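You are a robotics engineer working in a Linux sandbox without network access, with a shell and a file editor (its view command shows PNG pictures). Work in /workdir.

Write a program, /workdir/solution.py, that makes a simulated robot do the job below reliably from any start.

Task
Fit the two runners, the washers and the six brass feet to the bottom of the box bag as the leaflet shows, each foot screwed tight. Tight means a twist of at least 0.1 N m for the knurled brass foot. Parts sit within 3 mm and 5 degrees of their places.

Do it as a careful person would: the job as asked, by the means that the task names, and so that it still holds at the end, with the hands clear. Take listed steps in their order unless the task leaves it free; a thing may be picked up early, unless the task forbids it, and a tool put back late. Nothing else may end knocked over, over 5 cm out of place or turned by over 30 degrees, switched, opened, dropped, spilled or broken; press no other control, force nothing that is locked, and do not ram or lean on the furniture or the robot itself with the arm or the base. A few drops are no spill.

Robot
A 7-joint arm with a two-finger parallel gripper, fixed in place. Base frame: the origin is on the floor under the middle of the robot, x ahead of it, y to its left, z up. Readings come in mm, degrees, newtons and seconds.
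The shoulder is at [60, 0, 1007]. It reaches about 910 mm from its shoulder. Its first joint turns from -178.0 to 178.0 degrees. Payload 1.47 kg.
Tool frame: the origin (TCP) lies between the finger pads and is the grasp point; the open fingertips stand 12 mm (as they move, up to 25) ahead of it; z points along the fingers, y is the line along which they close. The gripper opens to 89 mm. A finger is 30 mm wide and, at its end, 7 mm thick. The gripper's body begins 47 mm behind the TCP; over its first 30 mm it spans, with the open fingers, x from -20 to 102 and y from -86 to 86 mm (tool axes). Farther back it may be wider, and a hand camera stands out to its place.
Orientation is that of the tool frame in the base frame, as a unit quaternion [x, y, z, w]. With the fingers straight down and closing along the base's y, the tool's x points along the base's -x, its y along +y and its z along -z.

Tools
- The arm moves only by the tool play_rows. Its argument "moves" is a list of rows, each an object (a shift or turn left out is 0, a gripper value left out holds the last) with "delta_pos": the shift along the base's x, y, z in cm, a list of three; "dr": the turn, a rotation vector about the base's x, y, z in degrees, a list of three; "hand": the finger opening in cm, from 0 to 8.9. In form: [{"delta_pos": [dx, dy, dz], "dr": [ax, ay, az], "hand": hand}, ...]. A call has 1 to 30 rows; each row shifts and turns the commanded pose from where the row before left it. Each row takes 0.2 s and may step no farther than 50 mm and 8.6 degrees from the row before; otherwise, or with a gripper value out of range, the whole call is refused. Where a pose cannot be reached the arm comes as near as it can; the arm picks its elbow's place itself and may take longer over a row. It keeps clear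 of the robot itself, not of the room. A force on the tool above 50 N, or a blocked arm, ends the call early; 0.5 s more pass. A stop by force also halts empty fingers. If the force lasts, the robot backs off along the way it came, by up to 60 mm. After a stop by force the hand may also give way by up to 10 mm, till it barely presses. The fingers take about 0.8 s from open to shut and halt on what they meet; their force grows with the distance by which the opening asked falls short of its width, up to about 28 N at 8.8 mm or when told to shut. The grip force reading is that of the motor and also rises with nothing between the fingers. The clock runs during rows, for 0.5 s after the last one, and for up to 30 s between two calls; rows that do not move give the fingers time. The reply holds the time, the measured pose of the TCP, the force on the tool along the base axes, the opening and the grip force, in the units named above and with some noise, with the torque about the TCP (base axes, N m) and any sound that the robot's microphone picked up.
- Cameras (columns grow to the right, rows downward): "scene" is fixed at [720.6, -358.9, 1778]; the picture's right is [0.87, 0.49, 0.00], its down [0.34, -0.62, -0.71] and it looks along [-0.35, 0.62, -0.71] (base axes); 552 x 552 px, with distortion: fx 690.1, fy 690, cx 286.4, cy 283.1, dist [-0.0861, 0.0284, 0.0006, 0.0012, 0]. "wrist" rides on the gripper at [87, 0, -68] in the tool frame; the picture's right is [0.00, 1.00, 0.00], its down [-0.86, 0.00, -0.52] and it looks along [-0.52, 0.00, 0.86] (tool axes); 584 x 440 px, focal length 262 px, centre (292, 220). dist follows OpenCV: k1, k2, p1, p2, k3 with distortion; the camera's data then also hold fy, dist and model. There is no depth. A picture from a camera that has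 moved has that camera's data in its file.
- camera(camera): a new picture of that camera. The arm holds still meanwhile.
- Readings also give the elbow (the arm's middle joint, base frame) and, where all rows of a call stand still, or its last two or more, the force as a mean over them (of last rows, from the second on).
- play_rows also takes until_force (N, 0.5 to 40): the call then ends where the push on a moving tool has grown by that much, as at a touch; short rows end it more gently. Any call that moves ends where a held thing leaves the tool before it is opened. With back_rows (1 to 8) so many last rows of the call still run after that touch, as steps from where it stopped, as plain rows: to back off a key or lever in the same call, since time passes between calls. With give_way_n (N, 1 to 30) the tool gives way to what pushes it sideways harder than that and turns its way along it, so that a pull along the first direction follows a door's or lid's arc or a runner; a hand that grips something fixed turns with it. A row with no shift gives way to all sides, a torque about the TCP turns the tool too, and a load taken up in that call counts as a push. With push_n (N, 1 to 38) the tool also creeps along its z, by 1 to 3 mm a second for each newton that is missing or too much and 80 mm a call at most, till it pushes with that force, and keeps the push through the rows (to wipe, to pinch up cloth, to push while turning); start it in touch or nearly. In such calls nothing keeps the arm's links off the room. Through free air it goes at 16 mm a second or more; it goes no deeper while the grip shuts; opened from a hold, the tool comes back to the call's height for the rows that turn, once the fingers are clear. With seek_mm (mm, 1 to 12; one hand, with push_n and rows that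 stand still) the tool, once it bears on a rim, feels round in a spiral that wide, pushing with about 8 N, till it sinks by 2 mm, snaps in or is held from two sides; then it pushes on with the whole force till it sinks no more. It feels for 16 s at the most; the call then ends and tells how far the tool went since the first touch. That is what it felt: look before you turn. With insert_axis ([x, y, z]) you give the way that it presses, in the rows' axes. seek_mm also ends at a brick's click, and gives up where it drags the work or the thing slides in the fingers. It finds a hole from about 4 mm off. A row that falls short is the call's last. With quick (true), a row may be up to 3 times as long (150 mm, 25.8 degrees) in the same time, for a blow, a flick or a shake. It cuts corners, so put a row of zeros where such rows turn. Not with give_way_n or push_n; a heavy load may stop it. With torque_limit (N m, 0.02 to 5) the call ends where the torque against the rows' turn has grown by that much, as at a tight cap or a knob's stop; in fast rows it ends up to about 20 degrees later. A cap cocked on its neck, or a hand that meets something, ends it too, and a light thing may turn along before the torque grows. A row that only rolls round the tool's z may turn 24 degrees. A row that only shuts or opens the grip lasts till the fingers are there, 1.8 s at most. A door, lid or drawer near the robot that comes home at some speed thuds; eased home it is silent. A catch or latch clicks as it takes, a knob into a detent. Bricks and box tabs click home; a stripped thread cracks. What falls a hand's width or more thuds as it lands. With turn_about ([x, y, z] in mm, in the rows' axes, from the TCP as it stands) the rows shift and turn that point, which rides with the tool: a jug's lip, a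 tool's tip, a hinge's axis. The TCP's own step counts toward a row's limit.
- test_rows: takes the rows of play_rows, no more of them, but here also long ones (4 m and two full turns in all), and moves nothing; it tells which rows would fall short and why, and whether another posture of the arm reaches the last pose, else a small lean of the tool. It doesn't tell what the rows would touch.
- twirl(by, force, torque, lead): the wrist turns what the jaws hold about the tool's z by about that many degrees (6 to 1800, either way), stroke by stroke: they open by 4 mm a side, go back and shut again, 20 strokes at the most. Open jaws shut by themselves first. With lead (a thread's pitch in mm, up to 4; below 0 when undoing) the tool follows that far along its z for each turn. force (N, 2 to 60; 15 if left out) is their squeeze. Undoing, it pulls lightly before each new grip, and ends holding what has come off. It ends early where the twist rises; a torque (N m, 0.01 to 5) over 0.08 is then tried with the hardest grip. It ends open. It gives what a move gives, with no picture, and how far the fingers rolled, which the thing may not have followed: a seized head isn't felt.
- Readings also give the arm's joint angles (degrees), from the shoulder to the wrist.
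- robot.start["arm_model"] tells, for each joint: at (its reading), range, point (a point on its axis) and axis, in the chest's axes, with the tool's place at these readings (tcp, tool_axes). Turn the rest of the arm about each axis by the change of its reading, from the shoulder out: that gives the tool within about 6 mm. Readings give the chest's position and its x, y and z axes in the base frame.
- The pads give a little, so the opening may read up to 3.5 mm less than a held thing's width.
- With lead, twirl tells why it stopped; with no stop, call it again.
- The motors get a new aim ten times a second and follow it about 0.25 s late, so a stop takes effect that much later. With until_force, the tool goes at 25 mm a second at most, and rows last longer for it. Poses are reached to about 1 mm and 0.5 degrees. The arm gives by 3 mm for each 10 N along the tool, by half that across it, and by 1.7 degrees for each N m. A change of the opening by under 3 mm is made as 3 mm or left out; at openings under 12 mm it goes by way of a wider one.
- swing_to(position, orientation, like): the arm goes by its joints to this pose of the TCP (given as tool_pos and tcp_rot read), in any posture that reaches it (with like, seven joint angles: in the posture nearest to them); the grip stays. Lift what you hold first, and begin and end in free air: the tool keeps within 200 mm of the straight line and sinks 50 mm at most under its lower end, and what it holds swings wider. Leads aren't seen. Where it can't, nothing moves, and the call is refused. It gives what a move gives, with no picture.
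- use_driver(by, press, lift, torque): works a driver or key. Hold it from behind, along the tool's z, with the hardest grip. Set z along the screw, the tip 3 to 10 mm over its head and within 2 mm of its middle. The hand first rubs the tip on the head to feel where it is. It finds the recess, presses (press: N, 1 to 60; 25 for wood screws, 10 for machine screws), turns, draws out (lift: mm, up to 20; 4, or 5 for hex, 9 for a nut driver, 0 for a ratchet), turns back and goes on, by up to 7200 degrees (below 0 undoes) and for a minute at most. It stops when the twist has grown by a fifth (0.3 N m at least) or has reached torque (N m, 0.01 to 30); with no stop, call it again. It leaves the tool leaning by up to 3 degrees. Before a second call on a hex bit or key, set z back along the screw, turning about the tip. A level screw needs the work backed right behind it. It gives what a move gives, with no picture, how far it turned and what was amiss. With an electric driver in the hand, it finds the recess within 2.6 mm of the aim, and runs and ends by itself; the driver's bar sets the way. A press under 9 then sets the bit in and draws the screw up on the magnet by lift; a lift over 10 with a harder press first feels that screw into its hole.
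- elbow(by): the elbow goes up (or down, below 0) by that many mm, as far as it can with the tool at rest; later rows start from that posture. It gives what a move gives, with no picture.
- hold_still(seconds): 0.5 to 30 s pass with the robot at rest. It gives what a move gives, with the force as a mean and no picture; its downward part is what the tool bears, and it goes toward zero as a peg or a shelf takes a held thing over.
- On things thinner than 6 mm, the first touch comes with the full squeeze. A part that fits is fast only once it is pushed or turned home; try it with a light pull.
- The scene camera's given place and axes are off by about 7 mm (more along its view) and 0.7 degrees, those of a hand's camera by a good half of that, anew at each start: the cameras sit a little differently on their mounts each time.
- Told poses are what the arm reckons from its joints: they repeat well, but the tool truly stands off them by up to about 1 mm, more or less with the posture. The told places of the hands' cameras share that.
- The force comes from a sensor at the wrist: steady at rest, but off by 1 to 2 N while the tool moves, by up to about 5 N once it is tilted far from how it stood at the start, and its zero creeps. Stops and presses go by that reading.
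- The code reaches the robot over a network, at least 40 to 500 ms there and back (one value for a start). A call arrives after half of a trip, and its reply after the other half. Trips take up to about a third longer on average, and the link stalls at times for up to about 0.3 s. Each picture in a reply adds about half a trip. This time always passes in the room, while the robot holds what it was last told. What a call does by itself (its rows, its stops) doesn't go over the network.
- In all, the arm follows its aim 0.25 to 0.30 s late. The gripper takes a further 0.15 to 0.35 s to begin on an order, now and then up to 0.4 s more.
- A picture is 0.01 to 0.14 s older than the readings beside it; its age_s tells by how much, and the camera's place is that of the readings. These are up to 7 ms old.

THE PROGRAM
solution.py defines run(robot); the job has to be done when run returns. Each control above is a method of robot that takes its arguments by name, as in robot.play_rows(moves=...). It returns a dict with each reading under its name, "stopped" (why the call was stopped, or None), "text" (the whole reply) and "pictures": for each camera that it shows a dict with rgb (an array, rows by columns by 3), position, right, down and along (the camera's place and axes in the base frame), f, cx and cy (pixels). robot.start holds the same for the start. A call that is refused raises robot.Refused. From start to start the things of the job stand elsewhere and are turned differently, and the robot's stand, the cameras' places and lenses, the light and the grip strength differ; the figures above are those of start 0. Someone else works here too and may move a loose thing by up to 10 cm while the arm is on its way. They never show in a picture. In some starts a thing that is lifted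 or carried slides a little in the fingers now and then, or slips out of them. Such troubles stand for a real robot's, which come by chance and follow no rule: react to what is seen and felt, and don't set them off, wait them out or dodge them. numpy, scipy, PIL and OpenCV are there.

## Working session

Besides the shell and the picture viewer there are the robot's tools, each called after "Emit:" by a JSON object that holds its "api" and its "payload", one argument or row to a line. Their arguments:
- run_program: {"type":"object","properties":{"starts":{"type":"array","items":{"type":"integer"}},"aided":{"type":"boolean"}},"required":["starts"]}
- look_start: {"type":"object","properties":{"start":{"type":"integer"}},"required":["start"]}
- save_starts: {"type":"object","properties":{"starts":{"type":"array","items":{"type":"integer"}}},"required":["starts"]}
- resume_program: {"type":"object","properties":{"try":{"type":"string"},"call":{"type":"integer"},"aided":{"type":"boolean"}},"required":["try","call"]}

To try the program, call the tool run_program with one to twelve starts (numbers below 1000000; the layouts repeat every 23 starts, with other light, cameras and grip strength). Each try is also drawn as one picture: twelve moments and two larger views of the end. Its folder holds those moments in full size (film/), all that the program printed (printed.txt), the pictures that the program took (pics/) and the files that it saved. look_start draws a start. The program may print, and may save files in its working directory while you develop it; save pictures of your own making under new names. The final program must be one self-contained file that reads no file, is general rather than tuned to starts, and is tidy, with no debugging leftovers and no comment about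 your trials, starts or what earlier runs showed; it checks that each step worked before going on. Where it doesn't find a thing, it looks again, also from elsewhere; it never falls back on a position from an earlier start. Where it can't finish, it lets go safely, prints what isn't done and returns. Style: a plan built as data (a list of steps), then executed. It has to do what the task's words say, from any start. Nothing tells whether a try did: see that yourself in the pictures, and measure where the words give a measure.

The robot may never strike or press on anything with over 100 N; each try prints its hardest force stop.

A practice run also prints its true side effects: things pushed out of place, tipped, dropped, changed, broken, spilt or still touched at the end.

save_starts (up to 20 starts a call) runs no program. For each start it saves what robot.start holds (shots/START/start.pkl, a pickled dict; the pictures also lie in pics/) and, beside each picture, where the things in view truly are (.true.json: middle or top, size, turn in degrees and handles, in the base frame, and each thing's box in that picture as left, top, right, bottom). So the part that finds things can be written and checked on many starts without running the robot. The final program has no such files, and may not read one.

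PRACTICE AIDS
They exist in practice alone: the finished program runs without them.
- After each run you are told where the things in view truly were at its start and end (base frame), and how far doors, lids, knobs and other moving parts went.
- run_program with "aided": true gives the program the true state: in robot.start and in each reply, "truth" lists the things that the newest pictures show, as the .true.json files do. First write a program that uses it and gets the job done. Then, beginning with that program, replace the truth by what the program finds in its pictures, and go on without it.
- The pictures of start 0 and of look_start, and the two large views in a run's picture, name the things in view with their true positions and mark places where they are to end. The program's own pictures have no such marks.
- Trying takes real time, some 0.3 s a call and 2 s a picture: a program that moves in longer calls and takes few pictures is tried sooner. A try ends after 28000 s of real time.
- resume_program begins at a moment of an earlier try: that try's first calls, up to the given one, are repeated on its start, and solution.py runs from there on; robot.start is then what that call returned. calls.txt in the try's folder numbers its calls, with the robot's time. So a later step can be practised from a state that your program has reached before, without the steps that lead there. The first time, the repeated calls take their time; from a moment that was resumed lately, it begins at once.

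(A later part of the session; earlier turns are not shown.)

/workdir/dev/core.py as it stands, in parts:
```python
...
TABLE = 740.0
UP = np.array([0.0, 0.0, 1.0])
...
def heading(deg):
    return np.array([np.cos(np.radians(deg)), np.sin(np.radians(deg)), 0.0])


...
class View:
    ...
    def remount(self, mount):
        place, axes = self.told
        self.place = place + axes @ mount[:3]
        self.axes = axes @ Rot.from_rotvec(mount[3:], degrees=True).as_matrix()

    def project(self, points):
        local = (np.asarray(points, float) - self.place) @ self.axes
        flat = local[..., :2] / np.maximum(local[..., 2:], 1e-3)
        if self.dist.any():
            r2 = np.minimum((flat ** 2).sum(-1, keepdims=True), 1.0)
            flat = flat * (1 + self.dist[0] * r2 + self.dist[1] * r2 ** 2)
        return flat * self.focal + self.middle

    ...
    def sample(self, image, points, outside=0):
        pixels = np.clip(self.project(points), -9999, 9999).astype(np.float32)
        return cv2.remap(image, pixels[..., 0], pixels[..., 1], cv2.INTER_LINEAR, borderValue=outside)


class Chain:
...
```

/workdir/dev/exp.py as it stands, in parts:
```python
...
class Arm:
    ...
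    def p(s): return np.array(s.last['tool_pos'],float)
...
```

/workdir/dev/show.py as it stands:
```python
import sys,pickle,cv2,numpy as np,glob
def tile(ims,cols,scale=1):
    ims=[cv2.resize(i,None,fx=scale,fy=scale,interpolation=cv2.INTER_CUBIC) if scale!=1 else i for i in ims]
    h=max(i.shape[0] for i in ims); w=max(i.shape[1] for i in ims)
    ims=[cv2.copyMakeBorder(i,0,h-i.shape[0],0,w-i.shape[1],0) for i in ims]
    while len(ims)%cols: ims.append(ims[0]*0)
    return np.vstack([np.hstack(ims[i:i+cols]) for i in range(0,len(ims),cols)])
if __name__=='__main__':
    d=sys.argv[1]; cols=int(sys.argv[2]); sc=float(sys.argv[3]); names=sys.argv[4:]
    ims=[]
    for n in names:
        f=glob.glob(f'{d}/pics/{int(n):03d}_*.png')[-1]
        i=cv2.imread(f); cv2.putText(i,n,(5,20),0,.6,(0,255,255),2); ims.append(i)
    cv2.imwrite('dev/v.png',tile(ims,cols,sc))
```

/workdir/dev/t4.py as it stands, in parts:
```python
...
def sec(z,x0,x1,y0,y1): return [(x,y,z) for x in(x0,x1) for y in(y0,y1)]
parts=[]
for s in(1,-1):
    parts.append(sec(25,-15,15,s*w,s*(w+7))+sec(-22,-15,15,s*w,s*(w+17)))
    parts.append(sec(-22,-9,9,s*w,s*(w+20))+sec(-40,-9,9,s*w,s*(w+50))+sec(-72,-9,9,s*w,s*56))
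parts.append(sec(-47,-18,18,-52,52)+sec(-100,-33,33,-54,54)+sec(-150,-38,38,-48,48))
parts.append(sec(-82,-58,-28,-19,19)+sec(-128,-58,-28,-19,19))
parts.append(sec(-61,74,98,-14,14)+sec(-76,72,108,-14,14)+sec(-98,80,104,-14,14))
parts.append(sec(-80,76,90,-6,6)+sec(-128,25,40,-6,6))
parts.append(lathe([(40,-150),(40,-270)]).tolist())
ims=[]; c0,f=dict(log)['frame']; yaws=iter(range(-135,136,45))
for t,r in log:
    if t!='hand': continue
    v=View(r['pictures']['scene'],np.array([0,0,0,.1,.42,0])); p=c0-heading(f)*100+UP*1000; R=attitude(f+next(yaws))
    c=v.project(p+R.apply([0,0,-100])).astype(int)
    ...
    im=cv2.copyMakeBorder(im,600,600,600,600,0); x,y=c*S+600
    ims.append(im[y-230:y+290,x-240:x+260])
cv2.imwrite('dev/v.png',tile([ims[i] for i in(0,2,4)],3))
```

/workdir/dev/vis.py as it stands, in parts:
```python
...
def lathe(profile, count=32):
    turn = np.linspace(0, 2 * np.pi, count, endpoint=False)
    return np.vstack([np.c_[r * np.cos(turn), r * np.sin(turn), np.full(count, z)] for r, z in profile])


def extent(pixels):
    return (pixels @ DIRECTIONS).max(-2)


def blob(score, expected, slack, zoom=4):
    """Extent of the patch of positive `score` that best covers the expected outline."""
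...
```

View /workdir/dev/v.png

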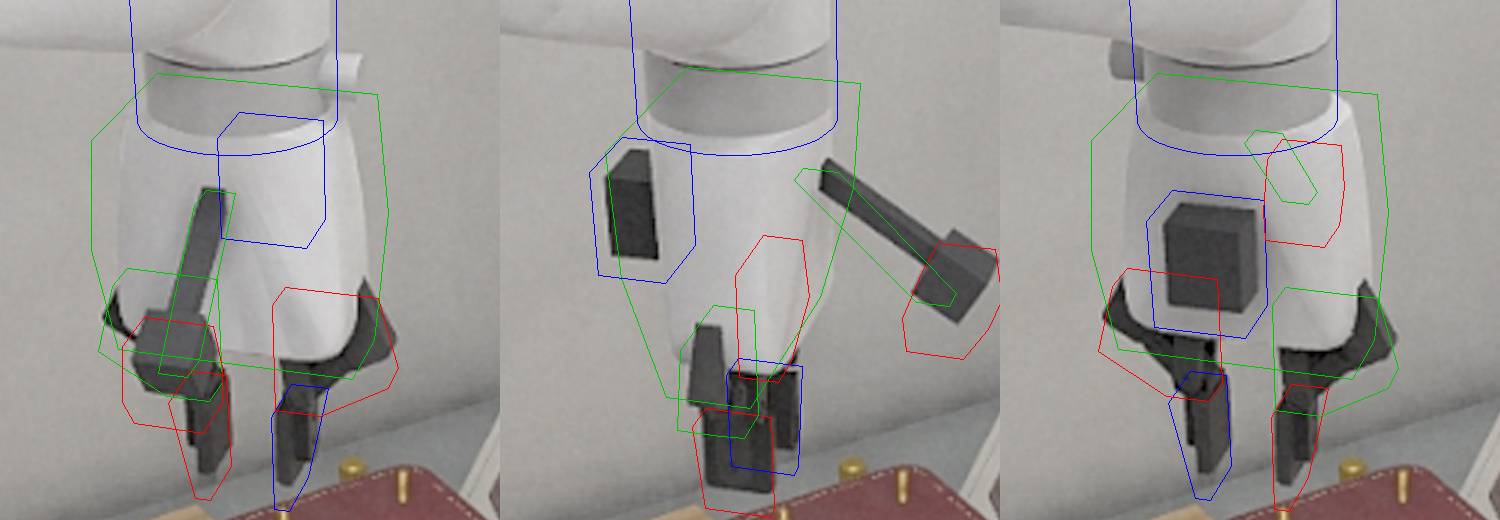

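```bash
cd /workdir; cat > dev/t5.py <<'E'
import sys; sys.path.insert(0,'dev')
exec(open('dev/core.py').read()); exec(open('dev/vis.py').read())
import pickle,json,glob
from show import tile
np.set_printoptions(linewidth=200,suppress=True,precision=2)
for s in range(23):
    st=pickle.load(open(f'shots/{s}/start.pkl','rb'))
    w=st['pictures']['wrist']; 
    if 'dist' in w or abs(w['f']-262)>30: print(s,w['f'],w.get('dist'))
print({k:v for k,v in w.items() if k!='rgb'})
for d in sorted(glob.glob('runs/013_start*')):
    log=pickle.load(open(d+'/log.pkl','rb')); c,f=dict(log)['frame']; F,L=heading(f),heading(f+90)
    V=[View(r['pictures']['wrist']) for t,r in log if t=='survey']
    T={}
    for t,r in log:
        if t in('first','survey'):
            for o in r['truth']: T[(o['name'],tuple(o['centre']))]=o
    def col(v,P):
        im=cv2.GaussianBlur(v.rgb,(0,0),.7).astype(np.float32)+2
        x=v.sample(im,np.array(P,float).reshape(1,-1,3),0)[0]; x=x[x.min(1)>0]
        return np.c_[np.log(x[:,0]/x[:,1]),np.log(x[:,1]/x[:,2]),np.log(x[:,1])]
    g=lambda a,b,z:[c+F*x+L*y+UP*z for x in a for y in b]
    tab=np.median(col(V[1],g(np.arange(-230,-100,10),np.arange(130,260,10),740)),0)
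    tabs=np.array([np.median(col(v,g(np.arange(-230,150,10),np.r_[-280:-130:10,130:280:10],740)),0) for v in V])
    wall=np.median(col(V[1],g(np.arange(-230,0,10),np.arange(450,550,10),740)),0)
    run=np.median(np.vstack([col(V[0],[np.array(o['centre'])+UP*4+heading(o['yaw'])*k for k in(-50,-30,30,50)]) for o in T.values() if 'leather' in o['name']]),0)
    ws=[o for o in T.values() if 'washer' in o['name']]
    wash=np.median(np.vstack([col(V[0],[np.array(o['centre'])+UP*2+heading(k)*8 for k in(0,90,180,270)]) for o in ws]),0)
    wood=np.median(np.vstack([col(V[0],[np.array(o['centre'])-UP*10+heading(k)*22 for k in(0,90,180,270)]) for o in ws]),0)
    foot=np.median(np.vstack([col(V[0],[np.array(o['centre'])+UP*4+heading(k)*5 for k in range(0,360,45)]) for o in T.values() if 'foot' in o['name']]),0)
    bag=np.median(col(V[0],g([-15,0,15],range(-90,90,10),863)),0)
    print(d[14:].ljust(2),'tab',tab,'wall',wall-tab,'run',run-tab,'wash',wash-tab,'wood',wood-tab,'foot',foot-tab,'bag',bag-tab)
E
python3 dev/t5.py
```

```text
{'position': array([ 329.5, -203.5, 1134. ]), 'right': array([ 0.,  1., -0.]), 'down': array([ 0.85, -0.  ,  0.52]), 'along': array([ 0.52, -0.  , -0.85]), 'f': 261.9, 'cx': 292.0, 'cy': 220.0, 'age_s': 0.051}
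1  tab [0.02 0.09 4.83] wall [0.05 0.03 0.13] run [ 0.35  0.37 -0.1 ] wash [ 0.12  0.08 -0.88] wood [ 0.21  0.29 -0.1 ] foot [ 0.27  0.52 -0.36] bag [ 0.6  -0.04 -0.91]
10 tab [-0.    0.07  4.63] wall [0.06 0.02 0.19] run [ 0.36  0.36 -0.15] wash [ 0.07  0.05 -1.02] wood [ 0.23  0.31 -0.08] foot [ 0.25  0.76 -0.1 ] bag [ 0.62 -0.04 -0.9 ]
11 tab [0.08 0.09 4.57] wall [0.05 0.02 0.1 ] run [0.34 0.35 0.11] wash [ 0.14  0.13 -0.44] wood [0.2  0.3  0.13] foot [0.2  0.3  0.08] bag [ 0.61 -0.05 -0.66]
12 tab [0.07 0.09 4.56] wall [0.04 0.02 0.27] run [0.35 0.38 0.09] wash [ 0.12  0.1  -0.84] wood [0.21 0.31 0.1 ] foot [ 0.21  0.64 -0.01] bag [ 0.61 -0.05 -0.74]
13 tab [0.06 0.1  4.58] wall [0.05 0.02 0.12] run [0.34 0.36 0.09] wash [ 0.15  0.16 -0.56] wood [ 0.22  0.31 -0.02] foot [ 0.18  0.53 -0.12] bag [ 0.61 -0.04 -0.75]
15 tab [0.02 0.06 4.82] wall [0.05 0.03 0.14] run [0.32 0.32 0.11] wash [ 0.06  0.01 -0.8 ] wood [0.21 0.27 0.01] foot [ 0.27  0.64 -0.2 ] bag [ 0.58 -0.05 -0.68]
18 tab [0.01 0.01 4.61] wall [0.06 0.03 0.12] run [0.35 0.33 0.15] wash [ 0.11  0.07 -0.46] wood [0.22 0.29 0.1 ] foot [ 0.19  0.31 -0.04] bag [ 0.61 -0.05 -0.67]
19 tab [0.14 0.19 4.77] wall [-0.14 -0.16  0.11] run [0.14 0.11 0.06] wash [-0.09 -0.15 -0.69] wood [0.03 0.09 0.12] foot [ 0.06  0.44 -0.14] bag [ 0.43 -0.25 -0.76]
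20 tab [0.02 0.07 5.03] wall [0.04 0.01 0.12] run [0.32 0.34 0.  ] wash [ 0.14  0.12 -0.67] wood [ 0.22  0.31 -0.  ] foot [ 0.19  0.47 -0.09] bag [ 0.59 -0.05 -0.81]
3  tab [0.12 0.12 4.52] wall [0.04 0.02 0.12] run [ 0.33  0.35 -0.01] wash [ 0.16  0.23 -0.45] wood [ 0.21  0.29 -0.05] foot [ 0.23  0.02 -0.24] bag [ 0.62 -0.04 -0.76]
7  tab [-0.02  0.04  4.42] wall [0.05 0.02 0.2 ] run [0.38 0.37 0.12] wash [ 0.16  0.21 -0.39] wood [0.21 0.3  0.14] foot [0.21 0.29 0.07] bag [ 0.61 -0.05 -0.57]
9  tab [0.02 0.03 4.76] wall [0.05 0.02 0.24] run [ 0.34  0.34 -0.02] wash [ 0.1   0.04 -0.88] wood [ 0.23  0.31 -0.07] foot [ 0.23  0.71 -0.01] bag [ 0.59 -0.05 -0.73]
```

```bash
cd /workdir; cat > dev/t6.py <<'E'
import sys; sys.path.insert(0,'dev')
exec(open('dev/core.py').read())
import pickle,json,glob
np.set_printoptions(linewidth=200,suppress=True,precision=0)
for s in range(23):
    T={}
    for fn in glob.glob(f'shots/{s}/**/*.true.json',recursive=True):
        j=json.load(open(fn)); j=j if isinstance(j,list) else j.get('things',j)
        for o in j: T[(o['name'],tuple(o['centre']))]=o
    for fn in glob.glob(f'runs/013_start{s}/log.pkl'):
        for t,r in pickle.load(open(fn,'rb')):
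            if t in('first','survey'):
                for o in r['truth']: T[(o['name'],tuple(o['centre']))]=o
    bag=[o for o in T.values() if 'bag' in o['name']]
    if not bag: print(s,'no bag'); continue
    bag=bag[0]; f=bag['yaw']+90; f=(f+45)%180-45; c=np.array(bag['centre']); F,L=heading(f),heading(f+90)
    loc=lambda p:(int((p-c)@F),int((p-c)@L))
    lf=[(loc(o['centre']),o['size'],o['yaw']-bag['yaw']) for o in T.values() if 'leaf' in o['name'] or 'RUNN' in o['name']]
    print(s,f,'sh',loc(np.array([60,0,0])),lf[:1],[loc(o['centre'])+(int(np.hypot(o['centre'][0]-60,o['centre'][1])),) for o in T.values() if 'foot' in o['name']])
print({o['name'] for o in T.values()})
E
python3 dev/t6.py
```

```text
0 45.0 sh (-558, -117) [] [(-101, 161, 536), (-166, 189, 497), (45, 166, 667), (120, -231, 688), (130, -118, 689), (81, -150, 640)]
1 0.0 sh (-491, -175) [((282, 36), [420.0, 193.0, 265.0], -3.0)] [(-185, 179, 467), (83, 171, 670), (-62, 309, 646), (147, -22, 655), (110, -88, 607), (57, -284, 558)]
2 0.0 sh (-591, -175) [] [(51, 225, 756), (142, 186, 817), (-170, -277, 433), (-118, -123, 475), (-101, -309, 507)]
3 45.0 sh (-558, -217) [((296, 21), [420.0, 193.0, 265.0], -1.0)] [(70, 234, 775), (-217, 214, 550), (83, 155, 742), (86, -242, 646), (129, -72, 703), (-39, -311, 527)]
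4 no bag
5 45.0 sh (-608, -167) [] [(-196, 171, 533), (-13, 299, 756), (-164, -169, 444), (140, -177, 749), (-132, -284, 489)]
6 no bag
7 0.0 sh (-591, -225) [((234, -77), [420.0, 193.0, 265.0], 1.0)] [(-206, 173, 553), (109, 209, 823), (81, 293, 848), (101, -222, 692), (98, -154, 692), (-95, -302, 501)]
8 no bag
9 0.0 sh (-391, -175) [((233, -12), [420.0, 193.0, 265.0], 0.0)] [(-231, 48, 275), (125, 287, 692), (-169, 136, 382), (-18, -304, 394), (105, -203, 496), (-138, -227, 258)]
10 45.0 sh (-608, -217) [((263, -50), [420.0, 193.0, 265.0], 10.0)] [(-10, 309, 796), (-133, 140, 594), (-154, 272, 668), (-204, -239, 405), (-24, -264, 586), (10, -310, 626)]
11 0.0 sh (-591, -175) [((282, -131), [420.0, 193.0, 265.0], 6.0)] [(-61, 144, 618), (-215, 213, 540), (96, 229, 796), (103, -236, 696), (28, -163, 619), (51, -212, 643)]
12 0.0 sh (-591, -125) [((266, 22), [420.0, 193.0, 265.0], -5.0)] [(107, 242, 788), (126, 301, 834), (-85, 282, 649), (-125, -152, 466), (-208, -223, 395), (176, -292, 784)]
13 45.0 sh (-558, -117) [((222, 63), [420.0, 193.0, 265.0], 4.0)] [(82, 195, 712), (-162, 233, 528), (-67, 154, 560), (-55, -296, 533), (127, -180, 689), (-186, -258, 397)]
14 45.0 sh (-608, -118) [] [(-111, 292, 644), (-15, 287, 718), (-181, 186, 525), (107, -203, 721), (-187, -269, 447), (111, -125, 719)]
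15 45.0 sh (-608, -167) [((294, -48), [420.0, 193.0, 265.0], -5.0)] [(-136, 142, 564), (-218, 249, 571), (140, 198, 834), (143, -61, 759), (-231, -9, 408), (139, 20, 771)]
16 no bag
17 no bag
18 45.0 sh (-559, -167) [((289, -50), [420.0, 193.0, 265.0], 8.0)] [(-212, 237, 533), (86, 239, 762), (129, 135, 752), (-159, -270, 413), (-208, -173, 350), (137, -164, 696)]
19 45.0 sh (-509, -217) [((279, -23), [420.0, 193.0, 265.0], 11.0)] [(91, 183, 722), (29, 272, 728), (116, 38, 676), (128, -308, 644), (-216, -239, 293), (83, -275, 595)]
20 45.0 sh (-508, -167) [((270, -106), [420.0, 193.0, 265.0], -11.0)] [(-186, 125, 435), (72, 271, 727), (-92, 156, 527), (70, -313, 597), (-85, -265, 433), (-96, -166, 412)]
21 no bag
22 no bag
{'knurled brass foot', 'blue tint bottle', 'black tint bottle', 'black washer', 'tan leather runner'}
```

```bash
cd /workdir; python3 - <<'E'
s=open('dev/t4.py').read()
a=s.index('parts=[]'); b=s.index('ims=[]')
s=s[:a]+'''parts=[]
for s in(1,-1):
    parts.append(sec(25,-15,15,s*w,s*(w+7))+sec(-22,-15,15,s*w,s*(w+12)))
    parts.append(sec(-24,-7,7,s*w,s*(w+14))+sec(-46,-6,6,s*w,s*(w+48))+sec(-74,-6,6,s*w,s*52))
def oval(z,a,b,r): return [(sx*(a-r+r*np.cos(t)),sy*(b-r+r*np.sin(t)),z) for sx in(1,-1) for sy in(1,-1) for t in np.linspace(0,np.pi/2,4)]
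parts.append(oval(-47,17,48,8)+oval(-70,21,52,10)+oval(-120,36,52,30)+oval(-150,38,47,32))
parts.append(sec(-86,-51,-28,-15,15)+sec(-126,-51,-28,-15,15))
parts.append([(87+a*.86+b*.52,y,-68+a*.52-b*.86) for a in(-11,11) for b in(2,26) for y in(-11,11)])
parts.append(lathe([(38,-150),(38,-270)]).tolist())
'''+s[b:]
s=s.replace("[0,0,0,.1,.42,0]","[0,0,0,-.42,.46,0]").replace("S=3","S=5").replace("im[y-230:y+290,x-240:x+260]","im[y-260:y+460,x-300:x+440]").replace("(0,2,4)],3","(2,3,4,6)],2")
open('dev/t4.py','w').write(s)
E
python3 dev/t4.py
```

```text
(no output)
```

View /workdir/dev/v.png

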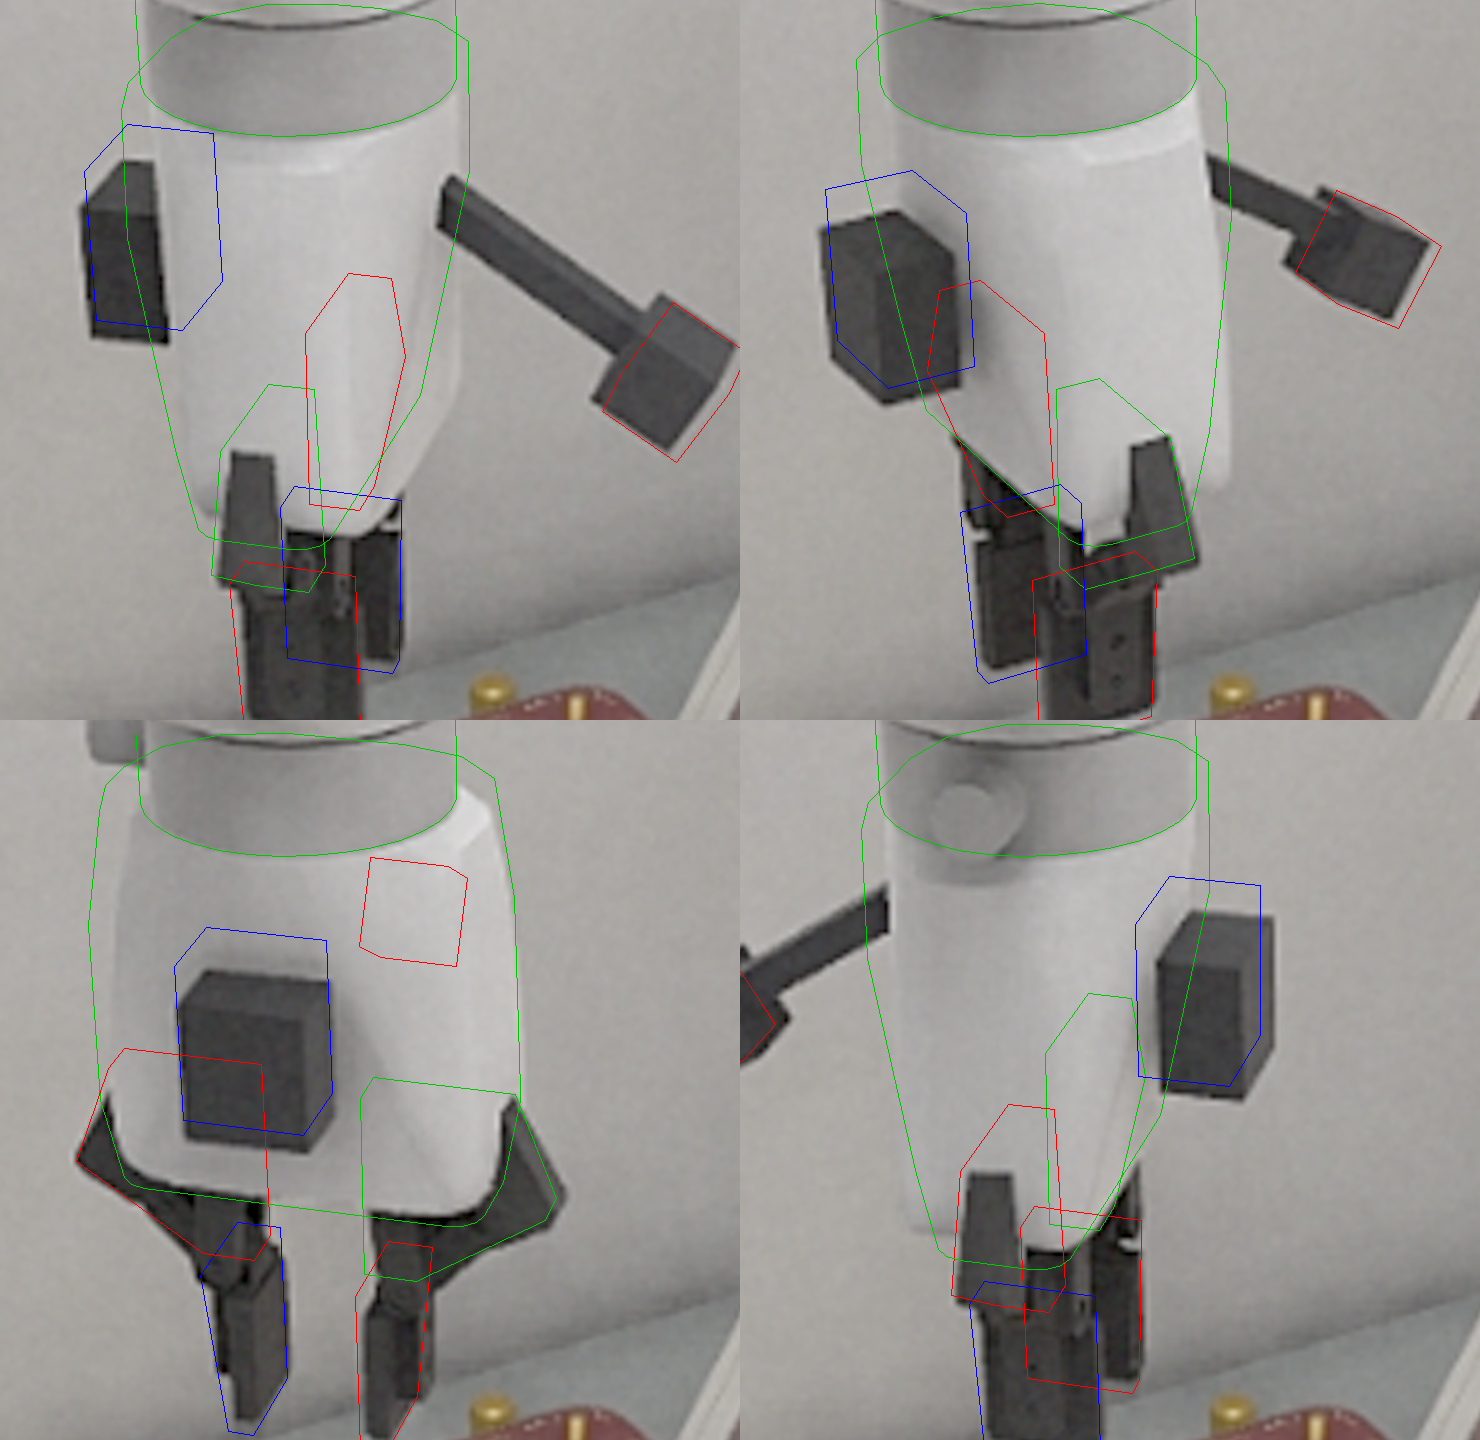

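```bash
cd /workdir; cat > dev/t7.py <<'E'
import sys; sys.path.insert(0,'dev')
exec(open('dev/core.py').read()); exec(open('dev/vis.py').read())
import pickle,json,glob
from show import tile
np.set_printoptions(linewidth=200,suppress=True,precision=2)
def tone(v,s):
    f=cv2.GaussianBlur(v.rgb.astype(np.float32),(0,0),s)+4
    R,G,B=np.log(f).transpose(2,0,1); return np.dstack([R-G,G-B,G])
def load(d):
    log=pickle.load(open(d+'/log.pkl','rb')); c,f=dict(log)['frame']; F,L=heading(f),heading(f+90)
    V=[View(r['pictures']['wrist']) for t,r in log if t in('first','survey','bag')]
    P=np.array([[c+F*x+L*y+UP*TABLE for x in range(-230,130,6)] for y in range(-300,300,6)])
    S=np.vstack([v.sample(tone(v,1.5),P,(9,9,9)).reshape(-1,3) for v in V[:7]])
    h,a,b=np.histogram2d(S[:,0],S[:,1],np.arange(-.4,.4,.01)); h=ndimage.gaussian_filter(h,1); i,j=np.unravel_index(h.argmax(),h.shape)
    ref=np.median(S[np.hypot(S[:,0]-a[i]-.005,S[:,1]-b[j]-.005)<.03],0)
    def shape(p): return lathe([(2.5,0),(2.5,17),(1,19)])
    G=np.array([(a,b,0) for a in(-37,37) for b in(-85,0,85)])
    def studs(x): return x[6:9]+Rot.from_euler('z',x[9],degrees=True).apply(G)
    x=np.r_[np.zeros(6),c[:2],862.5,f,0.4]; sh=shape(0)
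    SC=[]
    for v in V:
        R,Gr,B=(cv2.GaussianBlur(v.rgb.astype(np.float32),(0,0),.5)*np.exp([-ref[0],0,ref[1]]).astype(np.float32)).transpose(2,0,1); SC.append((Gr-1.2*B)/np.exp(ref[2])-.04)
    for it,slack in enumerate((20,5)):
        obs=[]
        for v,sc in zip(V,SC):
            v.remount(x[:6])
            for i in range(6):
                e=v.project(sh+studs(x)[i])
                if e.min()<3 or e[:,0].max()>581 or e[:,1].max()>437: continue
                b=blob(sc,e,slack)
                if b is not None: obs.append((v,i,b))
        def res(x):
            for v in V: v.remount(x[:6])
            S=studs(x)
            return np.concatenate([extent(v.project(sh+S[i]))+x[10]-b for v,i,b in obs])
        r=least_squares(res,x,loss='cauchy',f_scale=.5); x=r.x; res(x)
    return V,x,ref,len(obs),np.median(abs(r.fun)),log
if __name__=='__main__':
  out={}
  for d in sorted(glob.glob('runs/013_start*')):
    V,x,ref,n,e,log=load(d); print(d,n,round(e,2),x,ref); out[d]=(x,ref)
  pickle.dump(out,open('dev/cal.pkl','wb'))
E
time python3 dev/t7.py
```

```text
runs/013_start1 59 0.39 [ -0.11   1.2   -4.83   0.17   0.18  -0.64 554.49 175.93 863.07   0.07   0.71] [0.02 0.09 4.79]
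runs/013_start10 59 0.36 [ -0.99   1.1    4.81   0.3    0.02   0.16 338.15 585.77 862.05  44.98   0.89] [-0.    0.07  4.55]
runs/013_start11 58 0.46 [  2.27   3.16  -3.56   0.65  -0.34  -0.04 653.55 175.51 862.92   0.07   0.71] [0.07 0.09 4.68]
runs/013_start12 59 0.42 [  3.14   4.21  -4.28   0.28   0.02  -0.02 653.53 125.22 863.34  -0.06   0.64] [0.06 0.08 4.66]
runs/013_start13 61 0.34 [  1.1   -1.49   0.84   0.47  -0.28  -0.27 373.32 480.04 863.23  45.07   0.66] [0.06 0.09 4.62]
runs/013_start15 59 0.35 [ -1.83  -1.21   2.83  -0.19  -0.06  -0.04 373.62 550.92 863.37  45.03   0.45] [0.02 0.06 4.86]
runs/013_start18 58 0.31 [ -1.08   3.33  -7.35  -0.08  -0.24   0.29 338.83 515.62 863.29  44.96   0.55] [0.01 0.01 4.66]
runs/013_start19 59 0.34 [  2.09  -0.19   3.1    0.47  -0.23   0.12 268.58 515.53 863.06  44.91   0.44] [-0.04 -0.01  4.83]
runs/013_start20 59 0.28 [ -1.35  -1.66  -0.5    0.27  -0.1    0.27 302.73 480.36 863.18  45.02   0.56] [0.02 0.06 4.97]
runs/013_start3 58 0.37 [  3.58  -0.99  -4.91   0.31   0.46   0.03 303.41 551.14 863.11  44.99   0.71] [0.1  0.11 4.61]
runs/013_start7 57 0.33 [  2.6   -2.32   3.08   0.25   0.46  -0.24 653.38 224.93 862.44  -0.06   0.66] [-0.02  0.03  4.56]
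runs/013_start9 59 0.32 [ -3.81   1.11   2.4    0.19  -0.04   0.31 454.4  175.38 863.15   0.07   0.77] [0.01 0.03 4.73]
real	0m5.857s
user	0m9.431s
sys	0m0.413s
```

```bash
cd /workdir; cat > dev/t8.py <<'E'
exec(open('dev/t7.py').read().split("if __name__")[0])
ims=[]
for s in sys.argv[1:]:
    V,x,ref,n,e,log=load(f'runs/013_start{s}'); c=np.r_[x[6:8],0]; F,L=heading(x[9]),heading(x[9]+90)
    fx,fy=np.meshgrid(np.arange(400,-330,-2.),np.arange(460,-560,-2.),indexing='ij'); P=c+fx[...,None]*F+fy[...,None]*L
    H=np.full(fx.shape,1100.); 
    for k,v in enumerate(V[:7]):
        t=tone(v,1.3)-ref
        table=(np.abs(t[...,0]+.005)<.033)&(np.abs(t[...,1])<.05)&(t[...,2]>-.7)&(t[...,2]<.45)
        wood=(np.abs(t[...,0]-.22)<.06)&(np.abs(t[...,1]-.3)<.09)&(t[...,2]>-.5)
        table=ndimage.binary_opening(table,np.ones((4,4))); wood=ndimage.binary_opening(wood,np.ones((4,4)))
        low=ndimage.binary_closing(table|wood,np.ones((5,5)))
        if k in(3,5):
            o=v.rgb[...,::-1].copy(); o[table]=o[table]*[1,1,.4]; o[wood]=o[wood]*[.3,1,.3]; ims.append(o)
        H[v.sample(table.astype(np.uint8)*255,P+UP*TABLE)>127]=740
        for z in np.arange(748,1100,8):
            H=np.where(v.sample(low.astype(np.uint8)*255,P+UP*z)>127,np.minimum(H,z),H)
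    ims.append(cv2.applyColorMap((np.sqrt((H-740)/360)*255).astype(np.uint8),cv2.COLORMAP_TURBO))
cv2.imwrite('dev/v.png',tile(ims,3))
E
time python3 dev/t8.py 15 3 9
```

```text
real	0m10.285s
user	0m10.165s
sys	0m1.663s
```

View /workdir/dev/v.png

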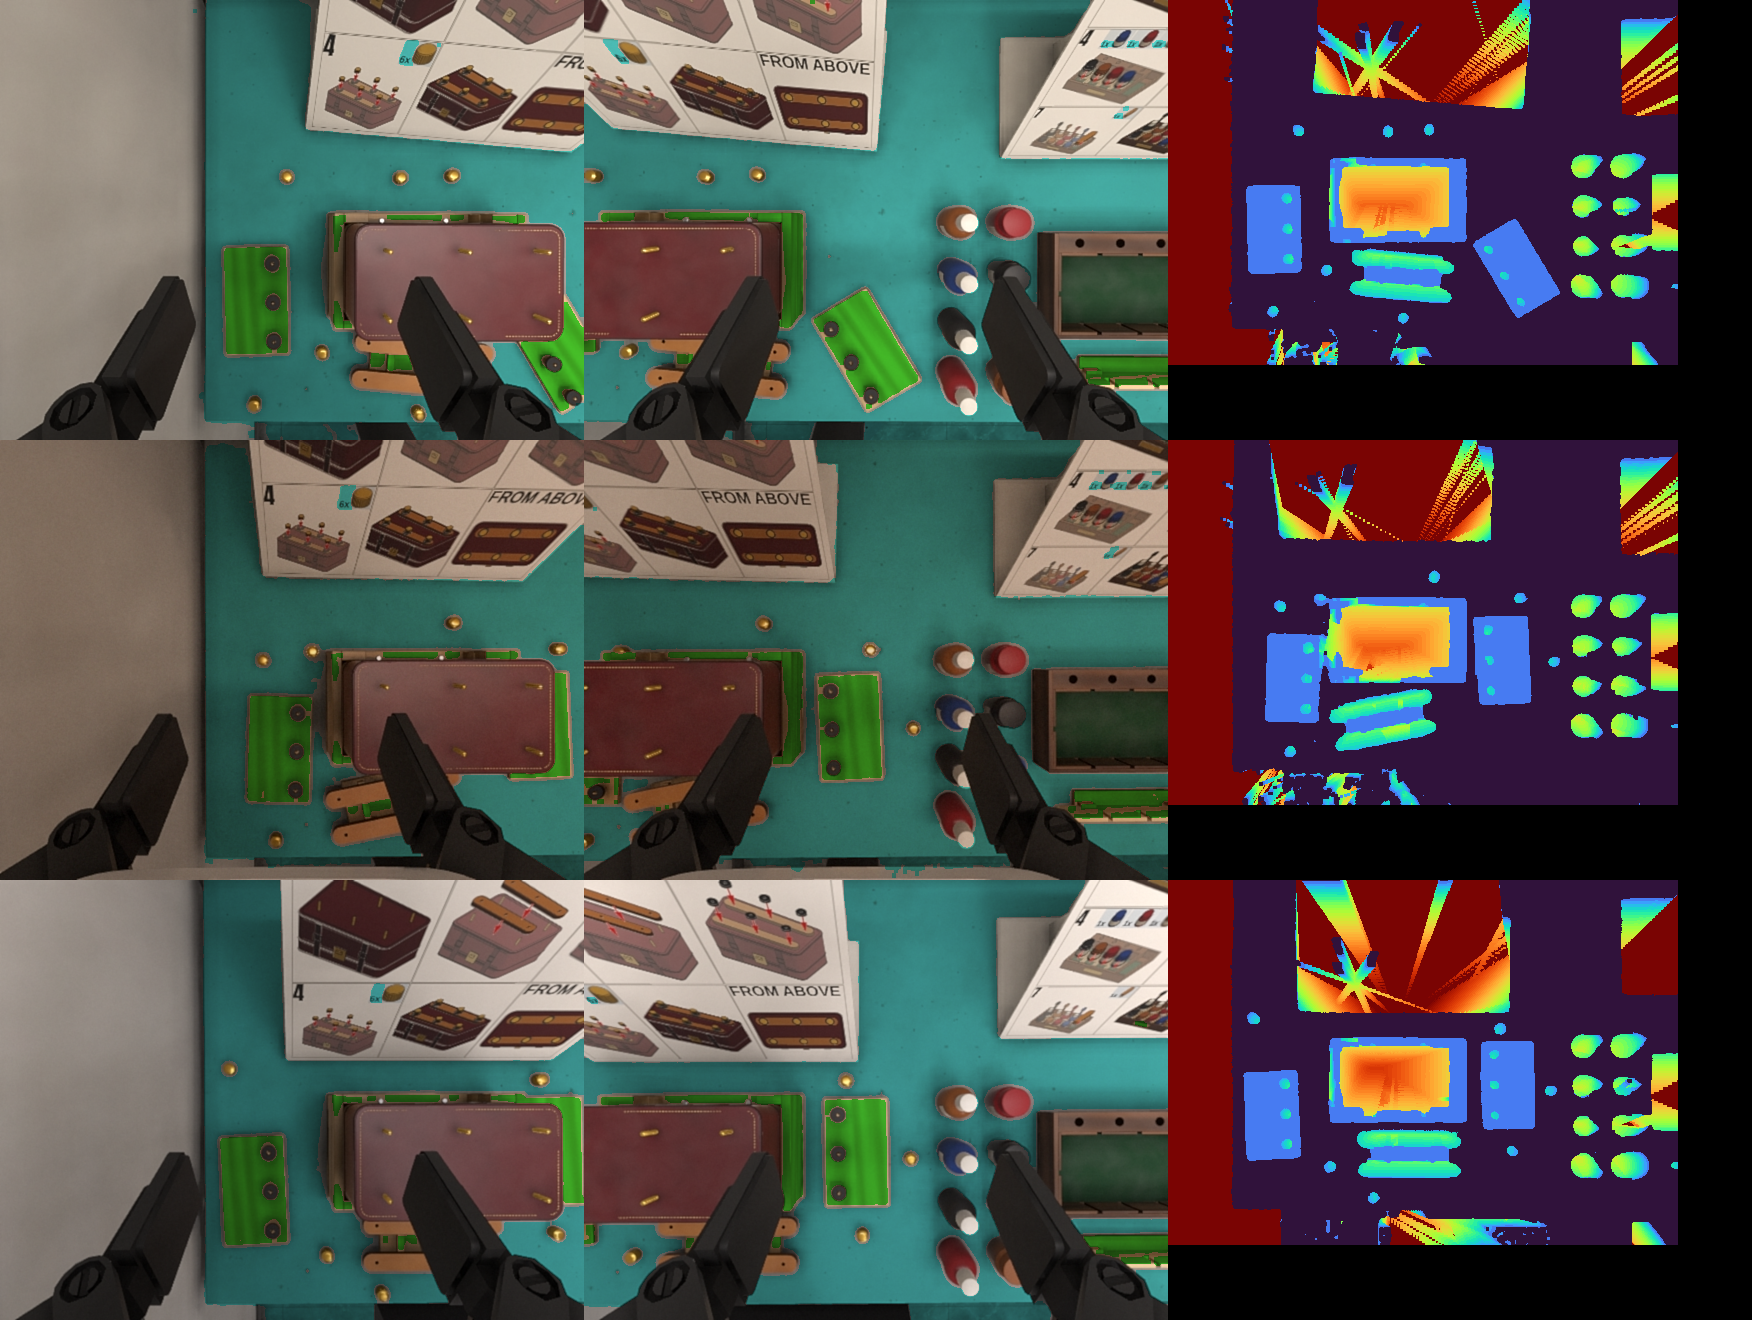

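```bash
cd /workdir; cat > dev/t9.py <<'E'
exec(open('dev/t7.py').read().split("if __name__")[0])
# leaflet plane by photo-consistency
for s in (20,9,15):
    V,x,ref,n,e,log=load(f'runs/013_start{s}'); c=np.r_[x[6:8],0]; F,L=heading(x[9]),heading(x[9]+90)
    G=[tone(v,1.5)[...,2] for v in V]; G=[g-cv2.GaussianBlur(g,(0,0),8) for g in G]
    y0={20:-106,9:-12,15:-48}[s]
    def pts(p):
        a,h=np.meshgrid(np.arange(-120,120,2.),np.arange(15,130,2.)); 
        return c+F*p[0]+L*y0+a[...,None]*heading(x[9]+90+p[1])+h[...,None]*(UP+np.tan(np.radians(p[2]))*heading(x[9]+p[1]))+UP*740
    def res(p):
        P=pts(p); I=[V[k].sample(G[k],P) for k in(3,4,5)]
        return np.r_[((I[0]-I[1])*(I[0]!=0)*(I[1]!=0)).ravel(),((I[2]-I[1])*(I[2]!=0)*(I[1]!=0)).ravel()]
    from scipy.optimize import minimize
    b=min((minimize(lambda p:np.abs(res(p)).mean(),[{20:174,9:137,15:198}[s],{20:-11,9:0,15:-5}[s],l],method='Nelder-Mead',options=dict(initial_simplex=np.array([{20:174,9:137,15:198}[s],{20:-11,9:0,15:-5}[s],l])+np.r_[np.zeros((1,3)),np.eye(3)*2])) for l in(20,28,36)),key=lambda r:r.fun); print(s,b.x,b.fun)
V,x,ref,n,e,log=load(f'runs/013_start20'); c=np.r_[x[6:8],0]; F,L=heading(x[9]),heading(x[9]+90)
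ims=[]
for k in(2,6,4,1):
    v=V[k]; S=3; im=cv2.resize(v.rgb[:,:,::-1],None,fx=S,fy=S,interpolation=cv2.INTER_CUBIC)
    for (a,b,z,col) in((84,136,740,(0,255,0)),(84,136,750,(0,255,255)),(80,132,790,(255,0,0)),(65,116,863,(255,255,0))):
        P=np.array([c+F*i*a+L*j*b+UP*z for i,j in((1,1),(1,-1),(-1,-1),(-1,1))]); cv2.polylines(im,[((v.project(P)+.5)*S).astype(np.int32)],True,col,1)
    m=(v.project(c+UP*800)*S).astype(int); im=cv2.copyMakeBorder(im,500,500,500,500,0); ims.append(im[m[1]+250:m[1]+750,m[0]+100:m[0]+900])
cv2.imwrite('dev/v.png',tile(ims,2))
E
time python3 dev/t9.py
```

```text
20 [165.71 -11.43  30.02] 0.0464300736784935
9 [131.7   -0.38  29.97] 0.05402884632349014
15 [192.    -4.86  29.97] 0.04612654447555542
real	0m3.637s
user	0m4.897s
sys	0m0.172s
```

View /workdir/dev/v.png

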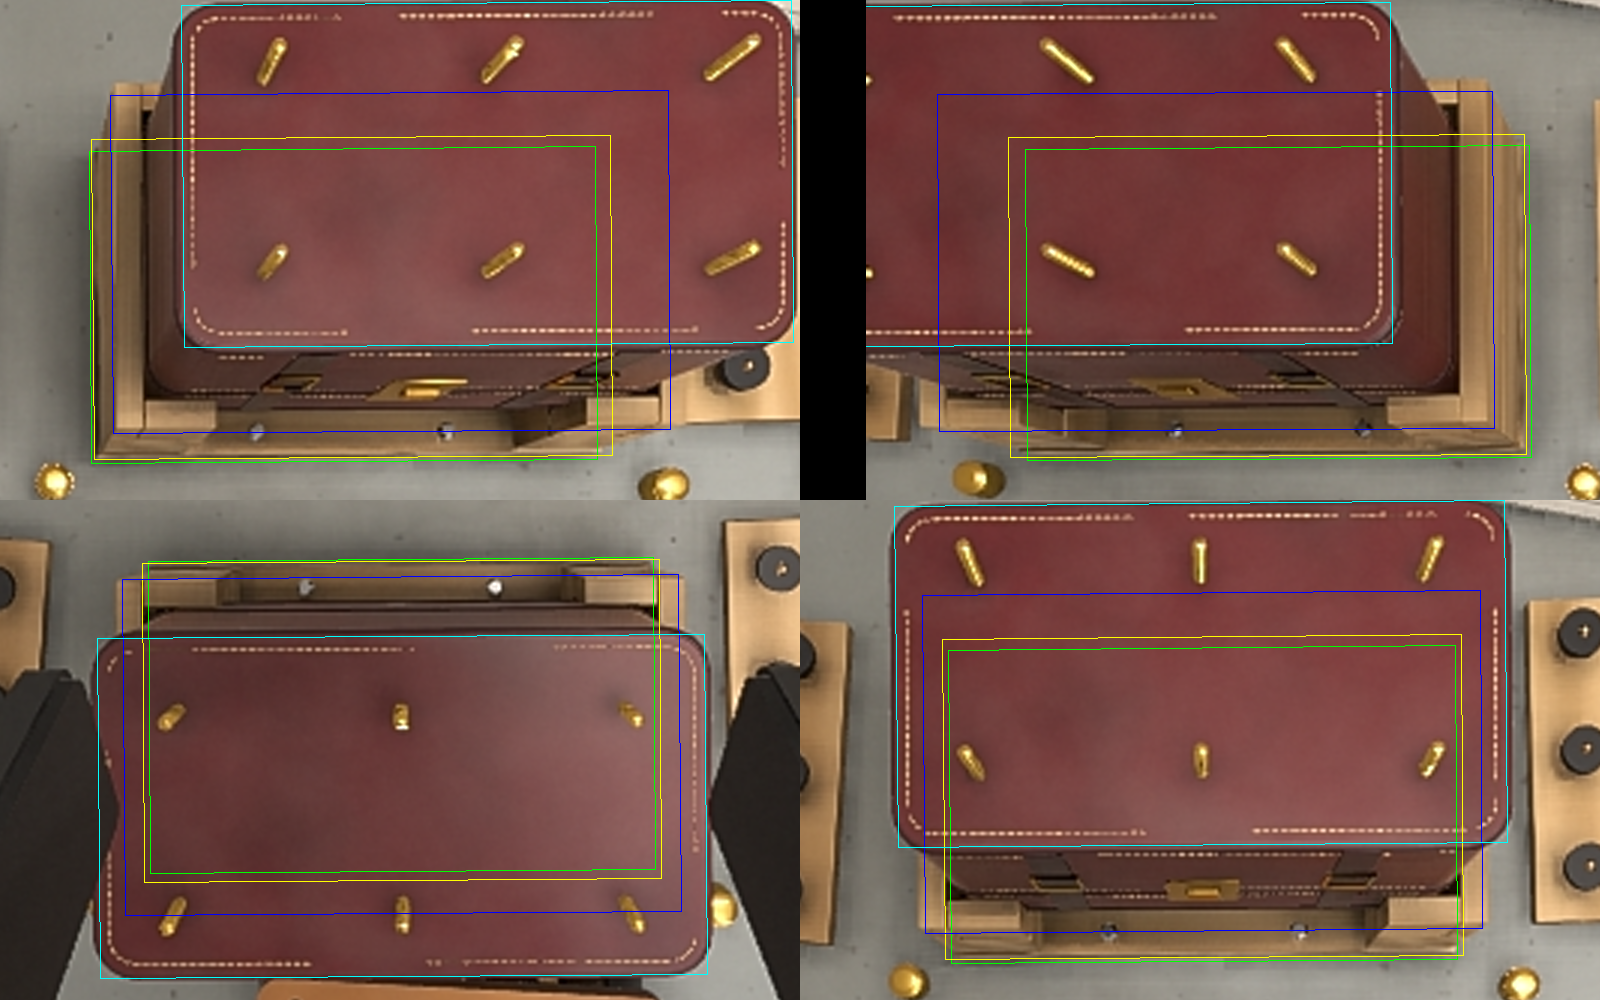

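```bash
cd /workdir; cat > dev/t10.py <<'E'
exec(open('dev/t7.py').read().split("if __name__")[0])
st=pickle.load(open('shots/2/start.pkl','rb')); ch=Chain(st)
print(ch.low,ch.high); print(np.c_[ch.points,ch.axes],ch.tcp); print(np.linalg.norm(np.diff(np.vstack([ch.points,ch.tcp]),axis=0),axis=1)); print(st['text'][-300:])
ims=[]
for s,P in((13,(542,229,749)),(20,(428,230,747)),(20,(351,292,747)),(20,(160,721,755))):
    V,x,ref,n,e,log=load(f'runs/013_start{s}')
    k=0
    for v in V[::-1]:
        m=v.project(np.array(P,float)).astype(int)
        if m.min()<16 or m[0]>568 or m[1]>424 or k>5: continue
        ims.append(cv2.resize(v.rgb[m[1]-16:m[1]+16,m[0]-16:m[0]+16,::-1],None,fx=6,fy=6,interpolation=cv2.INTER_CUBIC)); k+=1
    while k<6: ims.append(ims[0]*0); k+=1
cv2.imwrite('dev/v.png',tile(ims,6))
E
time python3 dev/t10.py
```

```text
[-175. -116. -175.   -3. -175.  -95. -175.] [175. 118. 175. 181. 175. 178. 175.]
[[  60.      0.09 1007.1     0.      0.      1.  ]
 [  60.      0.09 1007.1    -0.97    0.26    0.  ]
 [   5.36 -204.2  1209.9    -0.19   -0.7     0.69]
 [  46.56 -187.51 1237.8    -0.59    0.64    0.49]
 [ 330.    -17.37 1356.4     0.78    0.6     0.15]
 [ 330.    -17.37 1356.4    -0.61    0.79    0.  ]
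 [ 390.11   29.02 1259.4    -0.      0.     -1.  ]] [ 390.11   29.02 1109.6 ]
[  0.   293.    52.49 351.21   0.   123.18 149.8 ]
 0.0, 0.0]
ft_force: [0.0, 0.0, 0.0]
wrist_torque: [0.0, 0.0, 0.0]
grip_width: 89.0
finger_force: 0.0
joint angles: [75.0, -46.2, -42.6, 117.5, -29.6, 98.7, -142.3]
elbow: [46.9, -188.0, 1238.0]
chest position: [0.0, 0.1, 1007.1]
chest axes: [[1.0, -0.0002, 0.0], [0.0002, 1.0, 0.0], [0.0, 0.0, 1.0]]
real	0m2.093s
user	0m3.327s
sys	0m0.156s
```

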